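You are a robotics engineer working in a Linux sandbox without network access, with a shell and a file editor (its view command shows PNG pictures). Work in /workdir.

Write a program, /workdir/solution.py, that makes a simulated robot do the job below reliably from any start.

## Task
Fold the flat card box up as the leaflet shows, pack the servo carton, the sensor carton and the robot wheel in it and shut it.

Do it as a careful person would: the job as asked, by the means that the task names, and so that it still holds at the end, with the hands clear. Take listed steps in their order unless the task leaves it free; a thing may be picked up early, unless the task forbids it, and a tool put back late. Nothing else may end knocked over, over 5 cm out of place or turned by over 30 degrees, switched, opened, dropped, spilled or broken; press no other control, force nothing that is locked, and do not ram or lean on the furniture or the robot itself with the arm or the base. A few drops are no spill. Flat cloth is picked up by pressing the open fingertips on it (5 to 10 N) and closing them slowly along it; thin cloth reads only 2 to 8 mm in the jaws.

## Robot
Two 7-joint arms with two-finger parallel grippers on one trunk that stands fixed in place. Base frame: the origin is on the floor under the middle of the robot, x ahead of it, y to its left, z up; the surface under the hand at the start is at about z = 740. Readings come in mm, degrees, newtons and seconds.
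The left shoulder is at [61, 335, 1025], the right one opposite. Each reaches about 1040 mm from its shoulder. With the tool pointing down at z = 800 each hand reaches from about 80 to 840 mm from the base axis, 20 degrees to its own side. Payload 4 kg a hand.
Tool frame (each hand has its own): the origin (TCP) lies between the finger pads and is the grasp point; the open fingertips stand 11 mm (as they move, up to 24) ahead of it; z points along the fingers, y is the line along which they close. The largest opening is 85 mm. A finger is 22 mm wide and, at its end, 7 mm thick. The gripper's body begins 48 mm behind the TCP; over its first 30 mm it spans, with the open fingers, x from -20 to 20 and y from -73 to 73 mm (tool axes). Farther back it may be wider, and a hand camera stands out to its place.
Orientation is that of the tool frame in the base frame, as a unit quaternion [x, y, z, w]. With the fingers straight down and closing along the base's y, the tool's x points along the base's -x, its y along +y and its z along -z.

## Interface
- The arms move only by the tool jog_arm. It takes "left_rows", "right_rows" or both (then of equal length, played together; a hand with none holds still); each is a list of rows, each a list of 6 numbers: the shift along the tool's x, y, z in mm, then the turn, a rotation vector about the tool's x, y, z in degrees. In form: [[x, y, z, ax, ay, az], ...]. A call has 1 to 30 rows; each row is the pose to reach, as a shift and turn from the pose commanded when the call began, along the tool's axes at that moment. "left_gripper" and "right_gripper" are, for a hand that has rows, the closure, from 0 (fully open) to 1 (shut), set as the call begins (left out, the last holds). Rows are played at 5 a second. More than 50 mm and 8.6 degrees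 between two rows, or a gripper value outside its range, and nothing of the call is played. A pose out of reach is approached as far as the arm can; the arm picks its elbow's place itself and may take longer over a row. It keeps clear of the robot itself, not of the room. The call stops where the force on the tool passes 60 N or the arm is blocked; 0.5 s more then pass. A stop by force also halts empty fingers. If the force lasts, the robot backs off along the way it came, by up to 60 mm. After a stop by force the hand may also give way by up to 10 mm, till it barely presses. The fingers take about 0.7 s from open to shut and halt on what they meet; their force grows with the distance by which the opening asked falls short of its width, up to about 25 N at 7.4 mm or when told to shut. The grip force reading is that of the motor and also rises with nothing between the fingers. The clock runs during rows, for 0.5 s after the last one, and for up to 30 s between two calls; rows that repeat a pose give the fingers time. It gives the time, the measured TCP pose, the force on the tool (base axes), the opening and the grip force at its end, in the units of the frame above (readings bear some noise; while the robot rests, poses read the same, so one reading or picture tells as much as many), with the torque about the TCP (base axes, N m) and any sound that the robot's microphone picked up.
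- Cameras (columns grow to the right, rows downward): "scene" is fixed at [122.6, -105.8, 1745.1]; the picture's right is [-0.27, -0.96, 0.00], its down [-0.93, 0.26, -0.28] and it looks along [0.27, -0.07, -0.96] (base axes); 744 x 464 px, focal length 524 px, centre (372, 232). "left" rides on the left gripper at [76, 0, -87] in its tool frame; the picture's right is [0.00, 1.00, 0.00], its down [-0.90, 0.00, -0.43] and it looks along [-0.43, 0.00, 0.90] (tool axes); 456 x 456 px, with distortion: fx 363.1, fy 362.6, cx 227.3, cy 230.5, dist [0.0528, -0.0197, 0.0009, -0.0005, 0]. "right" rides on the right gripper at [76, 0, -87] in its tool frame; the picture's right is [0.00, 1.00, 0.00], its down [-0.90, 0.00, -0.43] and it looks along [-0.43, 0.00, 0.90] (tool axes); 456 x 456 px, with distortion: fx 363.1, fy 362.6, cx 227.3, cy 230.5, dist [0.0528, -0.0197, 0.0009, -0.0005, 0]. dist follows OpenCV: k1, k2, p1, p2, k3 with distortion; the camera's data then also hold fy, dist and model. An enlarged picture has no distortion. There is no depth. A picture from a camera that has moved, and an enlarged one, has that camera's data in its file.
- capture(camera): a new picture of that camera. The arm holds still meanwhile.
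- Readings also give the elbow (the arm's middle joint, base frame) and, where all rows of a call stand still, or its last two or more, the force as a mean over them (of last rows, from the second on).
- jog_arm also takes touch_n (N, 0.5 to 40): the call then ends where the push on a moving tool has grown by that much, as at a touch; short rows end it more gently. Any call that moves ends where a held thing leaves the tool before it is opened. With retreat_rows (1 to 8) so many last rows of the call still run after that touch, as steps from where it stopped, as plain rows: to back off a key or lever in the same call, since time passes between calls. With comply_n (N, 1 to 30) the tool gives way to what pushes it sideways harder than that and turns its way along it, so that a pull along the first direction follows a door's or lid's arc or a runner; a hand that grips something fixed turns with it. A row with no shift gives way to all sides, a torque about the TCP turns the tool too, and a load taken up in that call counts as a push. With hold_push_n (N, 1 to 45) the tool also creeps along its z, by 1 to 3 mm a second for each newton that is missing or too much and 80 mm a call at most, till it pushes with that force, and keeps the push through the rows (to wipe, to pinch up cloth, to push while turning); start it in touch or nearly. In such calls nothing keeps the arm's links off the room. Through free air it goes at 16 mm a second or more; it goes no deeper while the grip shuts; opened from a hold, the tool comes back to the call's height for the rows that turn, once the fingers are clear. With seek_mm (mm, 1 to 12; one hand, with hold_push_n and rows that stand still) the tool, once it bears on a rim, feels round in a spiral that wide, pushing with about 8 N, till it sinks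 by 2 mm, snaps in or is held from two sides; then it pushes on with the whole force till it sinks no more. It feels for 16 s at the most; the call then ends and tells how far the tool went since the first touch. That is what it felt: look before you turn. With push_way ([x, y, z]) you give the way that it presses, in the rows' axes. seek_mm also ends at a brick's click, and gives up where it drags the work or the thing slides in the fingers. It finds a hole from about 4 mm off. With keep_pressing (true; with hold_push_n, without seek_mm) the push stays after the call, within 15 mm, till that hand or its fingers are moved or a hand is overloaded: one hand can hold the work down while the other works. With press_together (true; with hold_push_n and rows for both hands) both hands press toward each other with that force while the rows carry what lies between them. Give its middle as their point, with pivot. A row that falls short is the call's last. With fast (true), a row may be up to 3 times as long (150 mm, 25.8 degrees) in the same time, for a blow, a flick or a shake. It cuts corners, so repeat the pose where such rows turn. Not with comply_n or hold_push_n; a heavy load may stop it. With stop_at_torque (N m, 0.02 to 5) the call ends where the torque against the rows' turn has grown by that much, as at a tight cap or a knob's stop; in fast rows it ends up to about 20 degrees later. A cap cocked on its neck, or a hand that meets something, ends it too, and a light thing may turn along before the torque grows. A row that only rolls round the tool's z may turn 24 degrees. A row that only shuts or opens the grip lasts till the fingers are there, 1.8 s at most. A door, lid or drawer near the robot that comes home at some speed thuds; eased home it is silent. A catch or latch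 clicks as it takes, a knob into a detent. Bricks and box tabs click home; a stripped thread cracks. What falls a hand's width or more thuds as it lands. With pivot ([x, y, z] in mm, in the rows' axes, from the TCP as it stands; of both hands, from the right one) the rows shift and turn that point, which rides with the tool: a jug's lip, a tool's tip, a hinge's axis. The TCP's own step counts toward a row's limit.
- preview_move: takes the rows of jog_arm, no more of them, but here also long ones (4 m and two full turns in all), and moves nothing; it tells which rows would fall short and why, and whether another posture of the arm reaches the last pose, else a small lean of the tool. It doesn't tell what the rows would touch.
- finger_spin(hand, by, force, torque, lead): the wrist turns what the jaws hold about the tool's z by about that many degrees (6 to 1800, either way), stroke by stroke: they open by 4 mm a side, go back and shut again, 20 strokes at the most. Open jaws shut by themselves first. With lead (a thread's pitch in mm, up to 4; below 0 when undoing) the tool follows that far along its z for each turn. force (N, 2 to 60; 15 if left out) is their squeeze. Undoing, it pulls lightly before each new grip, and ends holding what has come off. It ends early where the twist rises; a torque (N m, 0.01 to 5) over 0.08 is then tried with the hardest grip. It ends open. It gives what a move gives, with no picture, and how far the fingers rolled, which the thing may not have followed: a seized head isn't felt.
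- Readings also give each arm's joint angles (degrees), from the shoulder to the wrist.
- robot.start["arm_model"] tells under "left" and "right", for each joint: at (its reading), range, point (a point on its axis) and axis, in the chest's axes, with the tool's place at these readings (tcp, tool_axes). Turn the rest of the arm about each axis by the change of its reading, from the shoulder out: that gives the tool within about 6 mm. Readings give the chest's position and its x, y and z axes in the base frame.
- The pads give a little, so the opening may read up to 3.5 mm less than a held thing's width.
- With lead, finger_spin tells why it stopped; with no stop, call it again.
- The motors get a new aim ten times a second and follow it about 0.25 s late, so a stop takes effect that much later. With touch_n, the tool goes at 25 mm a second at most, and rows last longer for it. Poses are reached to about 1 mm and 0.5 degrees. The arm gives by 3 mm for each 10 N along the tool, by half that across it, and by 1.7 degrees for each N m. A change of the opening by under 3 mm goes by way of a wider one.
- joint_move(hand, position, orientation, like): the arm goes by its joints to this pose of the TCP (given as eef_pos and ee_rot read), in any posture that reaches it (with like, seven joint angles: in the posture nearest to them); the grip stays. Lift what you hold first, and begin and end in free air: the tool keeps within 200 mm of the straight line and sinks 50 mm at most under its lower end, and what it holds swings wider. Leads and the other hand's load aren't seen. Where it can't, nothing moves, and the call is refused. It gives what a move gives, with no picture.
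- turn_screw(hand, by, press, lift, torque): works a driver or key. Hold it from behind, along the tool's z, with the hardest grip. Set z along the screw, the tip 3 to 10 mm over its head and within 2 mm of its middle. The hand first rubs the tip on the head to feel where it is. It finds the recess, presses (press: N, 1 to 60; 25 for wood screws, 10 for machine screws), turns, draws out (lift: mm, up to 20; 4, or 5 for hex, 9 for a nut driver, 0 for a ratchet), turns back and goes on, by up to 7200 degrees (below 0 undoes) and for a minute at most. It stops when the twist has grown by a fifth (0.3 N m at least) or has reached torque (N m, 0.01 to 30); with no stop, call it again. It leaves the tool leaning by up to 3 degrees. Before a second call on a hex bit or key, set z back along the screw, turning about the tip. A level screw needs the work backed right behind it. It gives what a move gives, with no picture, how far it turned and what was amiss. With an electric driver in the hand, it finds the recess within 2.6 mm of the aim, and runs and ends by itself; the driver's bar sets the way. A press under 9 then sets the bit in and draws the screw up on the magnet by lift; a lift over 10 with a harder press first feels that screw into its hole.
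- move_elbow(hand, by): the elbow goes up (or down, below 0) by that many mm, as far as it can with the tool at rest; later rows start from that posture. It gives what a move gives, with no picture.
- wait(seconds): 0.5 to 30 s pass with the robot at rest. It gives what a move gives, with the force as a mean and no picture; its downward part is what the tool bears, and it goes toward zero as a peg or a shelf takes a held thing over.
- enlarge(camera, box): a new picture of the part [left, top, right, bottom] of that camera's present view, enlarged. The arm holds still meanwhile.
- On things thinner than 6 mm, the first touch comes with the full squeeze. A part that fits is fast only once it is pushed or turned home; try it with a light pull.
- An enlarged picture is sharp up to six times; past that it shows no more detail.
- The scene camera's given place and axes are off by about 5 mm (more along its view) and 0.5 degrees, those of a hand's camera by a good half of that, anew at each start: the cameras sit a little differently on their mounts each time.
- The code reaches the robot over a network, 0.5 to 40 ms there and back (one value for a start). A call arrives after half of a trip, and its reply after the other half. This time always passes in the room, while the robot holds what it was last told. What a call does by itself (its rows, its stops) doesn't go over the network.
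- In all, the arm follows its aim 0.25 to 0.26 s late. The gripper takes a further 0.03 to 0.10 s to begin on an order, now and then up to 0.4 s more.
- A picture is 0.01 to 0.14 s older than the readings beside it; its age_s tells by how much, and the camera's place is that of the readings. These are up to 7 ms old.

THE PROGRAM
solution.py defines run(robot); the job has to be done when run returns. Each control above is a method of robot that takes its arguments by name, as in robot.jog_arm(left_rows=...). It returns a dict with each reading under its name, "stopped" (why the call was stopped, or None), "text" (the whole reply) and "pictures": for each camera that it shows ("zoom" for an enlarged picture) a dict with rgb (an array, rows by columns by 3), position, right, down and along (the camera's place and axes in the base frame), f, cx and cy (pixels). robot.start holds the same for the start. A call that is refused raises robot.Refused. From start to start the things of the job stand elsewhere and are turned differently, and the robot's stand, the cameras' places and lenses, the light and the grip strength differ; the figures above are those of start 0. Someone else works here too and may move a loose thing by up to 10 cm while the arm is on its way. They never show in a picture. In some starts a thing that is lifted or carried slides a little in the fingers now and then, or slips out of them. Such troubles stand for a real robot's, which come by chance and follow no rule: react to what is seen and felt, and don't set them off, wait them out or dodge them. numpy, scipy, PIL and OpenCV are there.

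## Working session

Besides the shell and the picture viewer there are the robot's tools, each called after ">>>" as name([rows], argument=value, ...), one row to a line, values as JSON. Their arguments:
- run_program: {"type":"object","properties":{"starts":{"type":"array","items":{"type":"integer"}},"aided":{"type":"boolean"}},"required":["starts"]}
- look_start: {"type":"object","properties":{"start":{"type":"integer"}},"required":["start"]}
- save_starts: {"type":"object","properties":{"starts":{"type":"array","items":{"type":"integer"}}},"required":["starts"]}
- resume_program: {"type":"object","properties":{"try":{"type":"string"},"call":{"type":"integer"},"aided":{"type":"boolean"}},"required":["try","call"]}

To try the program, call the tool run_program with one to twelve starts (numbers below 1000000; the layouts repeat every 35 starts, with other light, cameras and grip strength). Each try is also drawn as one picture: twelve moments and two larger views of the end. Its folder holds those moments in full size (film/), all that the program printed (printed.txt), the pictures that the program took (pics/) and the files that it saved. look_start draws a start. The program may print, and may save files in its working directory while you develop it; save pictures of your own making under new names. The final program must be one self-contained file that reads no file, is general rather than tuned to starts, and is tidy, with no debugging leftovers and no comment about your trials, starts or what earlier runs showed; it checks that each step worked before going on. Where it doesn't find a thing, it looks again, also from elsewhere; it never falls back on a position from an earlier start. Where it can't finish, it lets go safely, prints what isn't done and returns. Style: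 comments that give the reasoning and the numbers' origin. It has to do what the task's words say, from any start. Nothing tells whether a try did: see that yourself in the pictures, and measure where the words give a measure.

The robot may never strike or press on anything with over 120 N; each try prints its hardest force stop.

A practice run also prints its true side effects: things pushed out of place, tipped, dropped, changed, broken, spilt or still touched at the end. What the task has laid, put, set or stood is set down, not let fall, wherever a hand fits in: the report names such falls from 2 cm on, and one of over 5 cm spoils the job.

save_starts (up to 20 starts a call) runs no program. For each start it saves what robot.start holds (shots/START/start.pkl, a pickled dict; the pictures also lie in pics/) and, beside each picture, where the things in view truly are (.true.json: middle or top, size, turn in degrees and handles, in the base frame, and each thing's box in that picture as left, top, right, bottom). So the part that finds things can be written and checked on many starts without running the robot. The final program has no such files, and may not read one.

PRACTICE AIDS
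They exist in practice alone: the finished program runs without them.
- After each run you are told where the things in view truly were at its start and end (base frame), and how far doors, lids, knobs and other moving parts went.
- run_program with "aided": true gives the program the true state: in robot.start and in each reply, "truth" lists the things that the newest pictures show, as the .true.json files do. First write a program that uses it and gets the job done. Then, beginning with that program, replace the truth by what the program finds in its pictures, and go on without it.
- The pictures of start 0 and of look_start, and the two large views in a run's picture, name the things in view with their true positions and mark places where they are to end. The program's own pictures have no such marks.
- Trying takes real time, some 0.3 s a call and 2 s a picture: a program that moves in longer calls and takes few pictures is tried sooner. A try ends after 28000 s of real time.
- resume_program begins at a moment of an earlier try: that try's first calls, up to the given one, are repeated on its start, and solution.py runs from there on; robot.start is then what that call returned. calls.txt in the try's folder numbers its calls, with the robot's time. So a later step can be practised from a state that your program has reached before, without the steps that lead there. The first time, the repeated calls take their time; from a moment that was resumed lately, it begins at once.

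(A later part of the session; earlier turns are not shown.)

View /workdir/w/m.png

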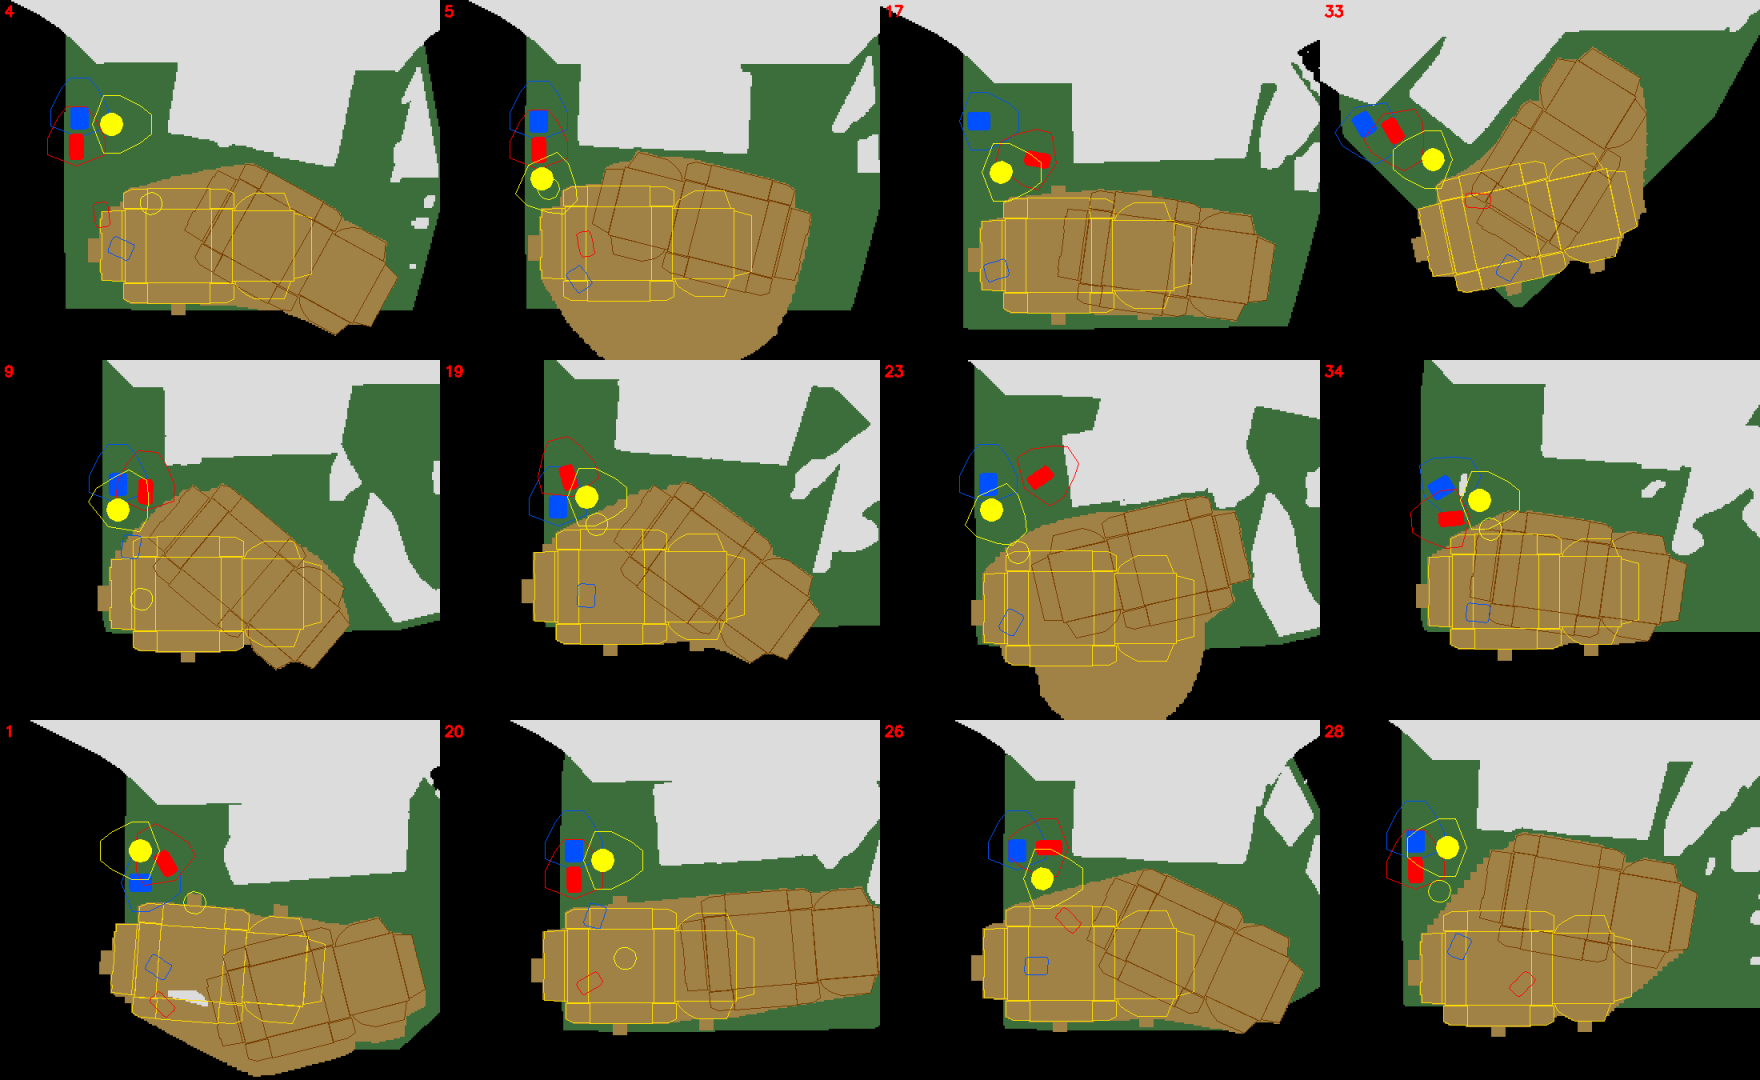

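```bash
cd /workdir; ls p w; wc -l p/*.py
```

```text
p:
a_head.py
b_model.py
c_see.py
d_arms.py
e_plan.py

w:
col.py
comp.py
e1.py
e2.py
e3.py
e4.py
e5.py
e6.py
e7.py
e8.py
e9.py
ex.py
geo.py
geo2.py
items.pkl
lay.py
leaf.png
lib.py
m.png
mk.sh
mont.py
o00.png
o01.png
o02.png
o03.png
o04.png
o05.png
o06.png
o07.png
o08.png
o09.png
o10.png
o11.png
o12.png
o13.png
o14.png
o15.png
o16.png
o17.png
o18.png
o19.png
o20.png
o21.png
o22.png
o23.png
o24.png
o25.png
o26.png
o27.png
o28.png
o29.png
o30.png
o31.png
o32.png
o33.png
o34.png
ortho.png
ortho.py
ortho_raw.png
s1.py
sheet0.png
sheet1.png
sheet2.png
tape.py
tp.py
tv.py
   79 p/a_head.py
  112 p/b_model.py
  220 p/c_see.py
  216 p/d_arms.py
  183 p/e_plan.py
  810 total
```

```bash
cd /workdir; cat p/a_head.py p/b_model.py
```

```text
"""Fold a flat card mailer box, pack two cartons and a wheel in it, and shut the lid.

The job goes like this:
  1. Look over the table, set aside the parts that are in the way, and slide the flat blank to a
     place where both arms reach all of it.
  2. Fold it in the leaflet's order. One shut gripper pins the card down while the other works as
     a finger. Card springs back to a little over half of the angle it was bent to, so a panel that
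     has to stand upright by itself is first bent nearly flat the other way.
  3. Pack the three parts, swing the lid over, tuck its flap in and press it shut.

Lengths are in mm, angles in degrees, forces in N. The box frame has its origin on the table under
the middle of the box's floor; x runs across the blank, y toward the lid, z up. At the working
place +x is the side near the robot, the left hand has the front end and the right hand the lid.
"""
import re
from collections import namedtuple

import cv2
import numpy as np
from scipy.optimize import least_squares
from scipy.spatial.transform import Rotation

TABLE_Z = 740.0  # height of the table top, from the task
CARD = 3.0       # thickness of the card; the creases hinge in its middle


class Snag(Exception):
    """One go at a step went wrong; the step may be tried again."""


class GiveUp(Exception):
    """A step has failed too often for the job to go on."""


# ---------------------------------------------------------------- small geometry

def vec(*values):
    return np.array(values, float)


def heading(degrees):
    """Cosine and sine of an angle, as a vector."""
    return vec(np.cos(np.radians(degrees)), np.sin(np.radians(degrees)))


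def wrap(degrees):
    return (degrees + 180.0) % 360.0 - 180.0


def excess(values):
    """Sum of the positive values along the last axis."""
    return np.maximum(values, 0).sum(axis=-1)


def turn(axis, degrees):
    """Rotation matrix about an axis."""
    axis = np.asarray(axis, float)
    return cv2.Rodrigues(axis / np.linalg.norm(axis) * np.radians(degrees))[0]


def placed(points, pose):
    """Points (x, y) of a thing's own frame, for the thing at pose (x, y, yaw) or at many poses."""
    (px, py), (x, y, yaw) = np.asarray(points, float).T, np.moveaxis(np.asarray(pose, float), -1, 0)[..., None]
    c, s = heading(yaw)
    return np.stack([x + c * px - s * py, y + s * px + c * py], axis=-1)


def rectangle(x0, x1, y0, y1):
    return np.array([(x0, y0), (x1, y0), (x1, y1), (x0, y1)], float)


def filled(shape, polygons):
    """Mask of polygons given in pixels, drawn to a sixteenth of a pixel."""
    mask = np.zeros(shape, np.uint8)
    for polygon in polygons:
        cv2.fillPoly(mask, [np.round(np.clip(polygon, -4000, 4000) * 16).astype(np.int32)], 1, shift=4)
    return mask


# ---------------------------------------------------------------- the box and the parts

# Creases and edges of the blank in the box frame, measured on top views of it.
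HALF_WIDTH = 91.5   # floor's middle to the side creases
HALF_DEPTH = 81.5   # floor's middle to the front and back creases
WALL = 53.2         # height of a wall, crease to crease
EAR_CREASE = 78.2
FRONT_EDGE = 192.0  # floor's middle to the inner wall's free edge, between its tabs
LID_CREASE = HALF_DEPTH + WALL
LID_HALF_WIDTH = 87.3
FLAP_CREASE = 287.7
WING = 44.4         # crease to free edge
FLAP = 44.8


def blank_panels():
    """name: (parent, a point of the crease, the way from there to the free edge, outline)."""
    def mirrored(half):
        return np.array(half + [(-x, y) for x, y in half[::-1]], float)

    side = np.array([(91.5, -78.5), (144.7, -78.5), (144.7, 78.5), (91.5, 78.5)])
    ear = np.array([(94.5, 78.2), (142.5, 78.2), (142.5, 118), (132.5, 137.7), (94.5, 137.7)])
    wing = np.array([(87.3, 141), (96, 142.5), (105, 148.5), (114, 158), (123, 172), (131.7, 190),
                     (131.7, 264), (87.3, 281)])
    panels = {
        "floor": (None, None, None, mirrored([(91.5, -81.5), (91.5, 81.5)])),
        "front wall": ("floor", (0, -HALF_DEPTH), (0, -1), mirrored([(92.7, -81.5), (92.7, -134.7)])),
        "wall top": ("front wall", (0, -134.7), (0, -1), mirrored([(88.5, -134.7), (88.5, -141.4)])),
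        "inner wall": ("wall top", (0, -141.4), (0, -1), mirrored(
            [(88.5, -141.4), (85.5, -192), (67, -192), (66, -195), (34, -195), (33, -192)])),
        "back wall": ("floor", (0, HALF_DEPTH), (0, 1), mirrored([(91.5, 81.5), (91.5, 134.7)])),
        "lid": ("back wall", (0, LID_CREASE), (0, 1), mirrored([(87.3, 134.7), (87.3, 287.7)])),
        "flap": ("lid", (0, FLAP_CREASE), (0, 1), mirrored([(82.3, 287.7), (70.5, 332.5)])),
    }
    for name, sx in (("near", 1), ("far", -1)):
        panels[f"{name} side"] = ("floor", (sx * HALF_WIDTH, 0), (sx, 0), side * (sx, 1))
        panels[f"{name} wing"] = ("lid", (sx * LID_HALF_WIDTH, 0), (sx, 0), wing * (sx, 1))
        for end, sy in (("back", 1), ("front", -1)):
            panels[f"{name} {end} ear"] = (f"{name} side", (0, sy * EAR_CREASE), (0, sy), ear * (sx, sy))
    return panels


PANELS = blank_panels()
FLAT_BLANK = [outline for _, _, _, outline in PANELS.values()]

# Length, width and height of the parts, measured on pictures of them.
PARTS = {"servo carton": (58.0, 44.0, 24.0), "sensor carton": (62.0, 36.0, 20.0),
         "robot wheel": (55.0, 55.0, 20.0)}
WHEEL = "robot wheel"
HUB_RADIUS = 20.0  # the wheel is found by its yellow hub; its tyre is as dark as a shadow


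def edge_samples(outline, spacing=7.0):
    """Points along an outline, each with a second one 1 mm on and a third on the card's face."""
    rows = []
    for a, b in zip(outline, np.roll(outline, -1, axis=0)):
        length = np.linalg.norm(b - a)
        for s in np.arange(spacing / 2, length - 2, spacing):
            p, q = a + (b - a) * s / length, a + (b - a) * (s + 1) / length
            rows.append([(*p, CARD / 2), (*q, CARD / 2), (*p, CARD)])
    return np.array(rows)


EDGE_SAMPLES = {name: edge_samples(panel[3]) for name, panel in PANELS.items()}


class Box:
    """What is known of the box: its place, the angle of each crease (0 = flat), and its tilt.

    Tilt is the angle by which the whole box is rocked back about the floor's back crease.
    """

    def __init__(self, pose):
        self.state = dict.fromkeys([*PANELS, "tilt"], 0.0)
        self.state.update(x=pose[0], y=pose[1], yaw=pose[2])

    @property
    def pose(self):
        return vec(self.state["x"], self.state["y"], self.state["yaw"])

    @property
    def origin(self):
        return vec(self.state["x"], self.state["y"], TABLE_Z)

    @property
    def axes(self):
        return turn((0, 0, 1), self.state["yaw"])

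    def frames(self, changes=()):
        """For each panel the rotation and shift from the flat blank to the base frame."""
        state = {**self.state, **dict(changes)}

        def hinged(frame, point, way, angle):
            rotation, pivot = turn((way[1], -way[0], 0), angle), vec(*point, CARD / 2)
            return frame[0] @ rotation, frame[0] @ (pivot - rotation @ pivot) + frame[1]

        lying = turn((0, 0, 1), state["yaw"]), vec(state["x"], state["y"], TABLE_Z)
        frames = {"floor": hinged(lying, (0, HALF_DEPTH), (0, -1), state["tilt"])}
        for name, (parent, point, way, _) in PANELS.items():
            if parent:
                frames[name] = hinged(frames[parent], point, way, state[name])
        return frames

    def outlines(self, changes=()):
        return [np.insert(PANELS[name][3], 2, CARD / 2, axis=1) @ rotation.T + shift
                for name, (rotation, shift) in self.frames(changes).items()]

    def edges(self, changes=()):
        return np.concatenate([EDGE_SAMPLES[name] @ rotation.T + shift
                               for name, (rotation, shift) in self.frames(changes).items()])
```

```bash
cd /workdir; cat p/c_see.py
```

```text
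# ---------------------------------------------------------------- seeing

CELL = 4.0                    # size of a cell of the table map
MAP_CORNER = vec(-100, -900)  # the map covers all that the arms can reach ahead of the robot
MAP_SHAPE = (380, 320)        # rows run along y, columns along x
MAP_POINTS = np.dstack(np.meshgrid(np.arange(MAP_SHAPE[1]), np.arange(MAP_SHAPE[0]))) * CELL + MAP_CORNER


def on_map(polygons):
    """Mask of the map's cells under polygons of the base frame."""
    return filled(MAP_SHAPE, [(polygon[:, :2] - MAP_CORNER) / CELL for polygon in polygons]) > 0


def distance_to(mask):
    """For each cell of the map, the distance to the nearest cell of the mask."""
    return np.minimum(cv2.distanceTransform((~mask).astype(np.uint8), cv2.DIST_L2, 5), 1000) * CELL


def read_map(values, points):
    cells = np.round((np.asarray(points)[..., :2] - MAP_CORNER) / CELL).astype(int)
    return values[np.clip(cells[..., 1], 0, MAP_SHAPE[0] - 1), np.clip(cells[..., 0], 0, MAP_SHAPE[1] - 1)]


class View:
    """One picture, freed of lens distortion and sorted by colour.

    mount is the camera's error on its mount: a shift along its own axes, then a turn about them.
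    The views of a camera share that array, so they all gain when it is corrected.
    """

    def __init__(self, picture, camera, mount):
        self.camera, self.mount = camera, mount
        self.place = np.array(picture["position"], float)
        self.axes = np.array([picture["right"], picture["down"], picture["along"]], float)
        self.lens = np.array([[picture["f"], 0, picture["cx"]],
                              [0, picture.get("fy", picture["f"]), picture["cy"]], [0, 0, 1]], float)
        rgb = np.ascontiguousarray(picture["rgb"])
        if picture.get("dist") is not None:
            rgb = cv2.undistort(rgb, self.lens, np.array(picture["dist"], float))
        self.shape = rgb.shape[:2]
        self.sort_colours(cv2.GaussianBlur(rgb.astype(np.float32), (0, 0), 0.7))

    def sort_colours(self, rgb):
        # Log ratios of the channels do not change with shade, and a colour cast only shifts them,
        # so they are taken relative to the green table. Card then lies at (0.43, 0.22); white, grey
        # and the floor have a second ratio under 0.1; the three parts lie far out on three sides.
        log = np.log(rgb + 3)
        red, green = log[..., 0] - log[..., 1], log[..., 1] - log[..., 2]
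        lit = rgb.max(axis=2) > 30
        greenish = lit & (red - 0.7 * green < -0.22) & (green > -0.05) & (green < 0.35)
        seen = greenish.mean() > 0.01
        red = red - (np.median(red[greenish]) if seen else -0.22)
        green = green - (np.median(green[greenish]) if seen else 0.15)
        self.table = lit & (abs(red) < 0.13) & (abs(green) < 0.15)
        self.card = lit & (red > 0.32) & (red < 0.7) & (green > 0.12) & (green < 0.6) & (red - green < 0.33)
        self.parts = {"servo carton": lit & (green < -0.38) & (red < 0.02),
                      "sensor carton": lit & (red - green > 0.62) & (red > 0.65),
                      WHEEL: lit & (green > 0.75) & (red > 0.2) & (red < 0.6)}
        # +1 on card, -1 on the table, in between on their blurred border, 0 on anything else.
        near = np.ones((5, 5), np.uint8)
        border = lit & (cv2.dilate(self.card.astype(np.uint8), near) & cv2.dilate(self.table.astype(np.uint8), near) > 0)
        self.cardness = np.where(self.card | self.table | border, np.clip((red - 0.23) / 0.18, -1, 1), 0).astype(np.float32)

    def pose(self, change=0.0):
        """The camera's true place and axes."""
        mount = self.mount + change
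        return self.place + mount[:3] @ self.axes, cv2.Rodrigues(np.radians(mount[3:]))[0] @ self.axes

    def project(self, points, change=0.0):
        place, axes = self.pose(change)
        rays = (points - place) @ axes.T @ self.lens.T
        return rays[..., :2] / np.maximum(rays[..., 2:], 1.0)

    def cast(self, pixels, z):
        """Where the rays through these pixels meet a level plane."""
        place, axes = self.pose()
        rays = np.insert(np.asarray(pixels, float), 2, 1, axis=-1) @ np.linalg.inv(self.lens).T @ axes
        return (place + rays * (z - place[2]) / rays[..., 2:])[..., :2]

    @staticmethod
    def read(image, pixels):
        pixels = np.clip(pixels, -99, 9999).astype(np.float32)
        return cv2.remap(image.astype(np.float32), pixels[..., 0], pixels[..., 1], cv2.INTER_LINEAR)

    def from_above(self, image):
        """An image of this view laid on the map of the table."""
        return self.read(image, self.project(np.insert(MAP_POINTS, 2, TABLE_Z, axis=2)))

    def silhouette(self, outlines):
        return filled(self.shape, [self.project(outline) for outline in outlines])

    def match_edges(self, box, reach):
        """Pair the box's expected silhouette with the card's border against the table.

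        Gives the edge samples that were found, their outward normals in the picture, and how far
        along its normal each should lie. reach is how far to search, in pixels.
        """
        pixels = self.project(box.edges())
        at, along = pixels[:, 0], pixels[:, 1] - pixels[:, 0]
        normal = along[:, ::-1] * (1, -1) / (np.linalg.norm(along, axis=1, keepdims=True) + 1e-9)

        def across(image, steps):
            return self.read(image, at[:, None] + normal[:, None] * np.asarray(steps)[:, None])

        # On the silhouette there is card to one side and none for a good way to the other.
        covered = across(self.silhouette(box.outlines()), (-8, -5, -2.5, 2.5, 5, 8)) > 0.5
        outward = (covered[:, 2] & ~covered[:, 3:].any(axis=1)) * 1 - (covered[:, 3] & ~covered[:, :3].any(axis=1))
        normal = normal * outward[:, None]
        steps = np.arange(-reach - 4, reach + 5)
        profile = across(self.cardness, steps)
        inside = sum(profile[:, k:k + 2 * reach + 1] for k in (0, 1, 2)) / 3
        outside = sum(profile[:, k:k + 2 * reach + 1] for k in (6, 7, 8)) / 3
        crossing = (inside > 0.55) & (outside < -0.55)
        best = np.argmax(np.where(crossing, 100 - abs(steps[4:-4]), 0), axis=1)
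        found = np.flatnonzero(crossing.any(axis=1) & (outward != 0))
        # Within the nine pixels round a crossing, the share of card says where the border lies.
        window = np.take_along_axis(profile, best[:, None] + np.arange(9), axis=1)
        high, low = window.max(axis=1), window.min(axis=1)
        border = steps[best] - 0.5 + (window - low[:, None]).sum(axis=1) / (high - low + 1e-6)
        thickness = abs(((pixels[:, 2] - at) * normal).sum(axis=1))
        return found, normal[found], ((at * normal).sum(axis=1) + border - thickness)[found]


def fit_box(box, views, loose=(), calibrate=False):
    """Fit the box's place and the loose angles to the views; with calibrate, the mounts too.

    Gives the share of the expected silhouette's visible border that the fit explains.
    """
    names = ["x", "y", "yaw", *loose]
    cameras = sorted({view.camera for view in views}) if calibrate else []
    mounts = {view.camera: view.mount for view in views}
    # Weak priors keep what no view shows from drifting; the mounts' are the task's tolerances.
    spread = vec(60, 60, 20, *[15] * len(loose), *[3, 3, 3, 0.3, 0.3, 0.3] * len(cameras))
    moved = np.concatenate([np.zeros(len(names))] + [mounts[camera] for camera in cameras])
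    for reach in (30, 20, 12, 7, 4, 4):
        pairs = [(view, *view.match_edges(box, reach)) for view in views]

        def split(step):
            return ({name: box.state[name] + s for name, s in zip(names, step)},
                    dict(zip(cameras, step[len(names):].reshape(-1, 6))))

        def misses(step):
            changes, remount = split(step)
            points = box.edges(changes)[:, 0]
            return np.concatenate([(view.project(points[found], remount.get(view.camera, 0.0)) * normal).sum(axis=1) - goal
                                   for view, found, normal, goal in pairs])

        miss = misses(np.zeros(len(spread)))
        if len(miss) < 20:
            return 0.0
        slope = np.array([(misses(0.01 * unit) - miss) / 0.01 for unit in np.eye(len(spread))]).T
        step = np.zeros(len(spread))
        for _ in range(8):
            # Far misses are other edges and count less; neighbours err alike, hence the 0.25.
            weight = 0.25 / (1 + ((miss + slope @ step) / (reach / 4)) ** 2)
            step = -np.linalg.solve(slope.T * weight @ slope + np.diag(spread ** -2),
                                    slope.T * weight @ miss + moved / spread ** 2)
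        changes, remount = split(step)
        box.state.update(changes)
        for camera, change in remount.items():
            mounts[camera] += change
        moved += step
    close = sum(len(view.match_edges(box, 3)[0]) for view in views)
    return close / max(sum(len(view.match_edges(box, 30)[0]) for view in views), 40)


def agreement(box, views, changes=()):
    """Pixels of card less pixels of table inside the box's silhouette."""
    outlines = box.outlines(changes)
    return sum(float((view.cardness * view.silhouette(outlines)).sum()) for view in views)


def search_box(views, outlines, yaws):
    """The pose at which outlines (box frame) cover most card and least table, and that share."""
    evidence = np.clip(sum(view.from_above(view.cardness) for view in views), -1, 1)
    radius = int(350 / CELL)  # the flap's corners are farthest from the box's origin
    best = (-np.inf, None)
    for yaw in yaws:
        stamp = filled((2 * radius + 1,) * 2, [placed(o, vec(0, 0, yaw)) / CELL + radius for o in outlines])
        score = cv2.filter2D(evidence, -1, stamp / np.float32(stamp.sum()), borderType=cv2.BORDER_CONSTANT)
        cell = np.unravel_index(np.argmax(score), MAP_SHAPE)
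        if score[cell] > best[0]:
            best = (float(score[cell]), vec(*MAP_POINTS[cell], yaw))
    return best[1], best[0]


def part_corners(name, pose, size, floor):
    """Points whose hull is the coloured part of a carton or of the wheel."""
    length, width, height = size
    if name == WHEEL:
        return np.insert(HUB_RADIUS * heading(np.arange(0, 360, 10)).T + pose[:2], 2, floor + height, axis=1)
    base = placed(rectangle(-length / 2, length / 2, -width / 2, width / 2), pose)
    return np.concatenate([np.insert(base, 2, z, axis=1) for z in (floor, floor + height)])


def spot_part(view, name, floor=TABLE_Z):
    """Poses (x, y, yaw of the long side) of the blobs that fit this part, each with its misfit."""
    size = PARTS[name]
    mask = cv2.morphologyEx(view.parts[name].astype(np.uint8), cv2.MORPH_CLOSE, np.ones((7, 7), np.uint8))
    ways = heading(np.arange(0, 360, 7.5))
    spots = []
    for contour in cv2.findContours(mask, cv2.RETR_EXTERNAL, cv2.CHAIN_APPROX_SIMPLE)[0]:
        hull = cv2.convexHull(contour)[:, 0].astype(float)
        if cv2.contourArea(contour) < 120:
            continue
        middle, (a, b), yaw = cv2.minAreaRect(view.cast(hull, floor + size[2]).astype(np.float32))
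        if min(a, b) < 22 or max(a, b) > 110:  # plugs and leads have the same colours but are thin
            continue
        extent = (hull @ ways).max(axis=0) + 0.5

        def misses(pose):
            return (view.project(part_corners(name, pose, size, floor)) @ ways).max(axis=0) - extent

        fit = min((least_squares(misses, (*middle, yaw + quarter), loss="soft_l1") for quarter in (0, 90)),
                  key=lambda result: result.cost)
        pixel = np.linalg.norm(view.place - (*middle, floor)) / view.lens[0, 0]
        spots.append((fit.x, float(np.sqrt(np.mean(fit.fun ** 2)) * pixel)))
    return spots
```

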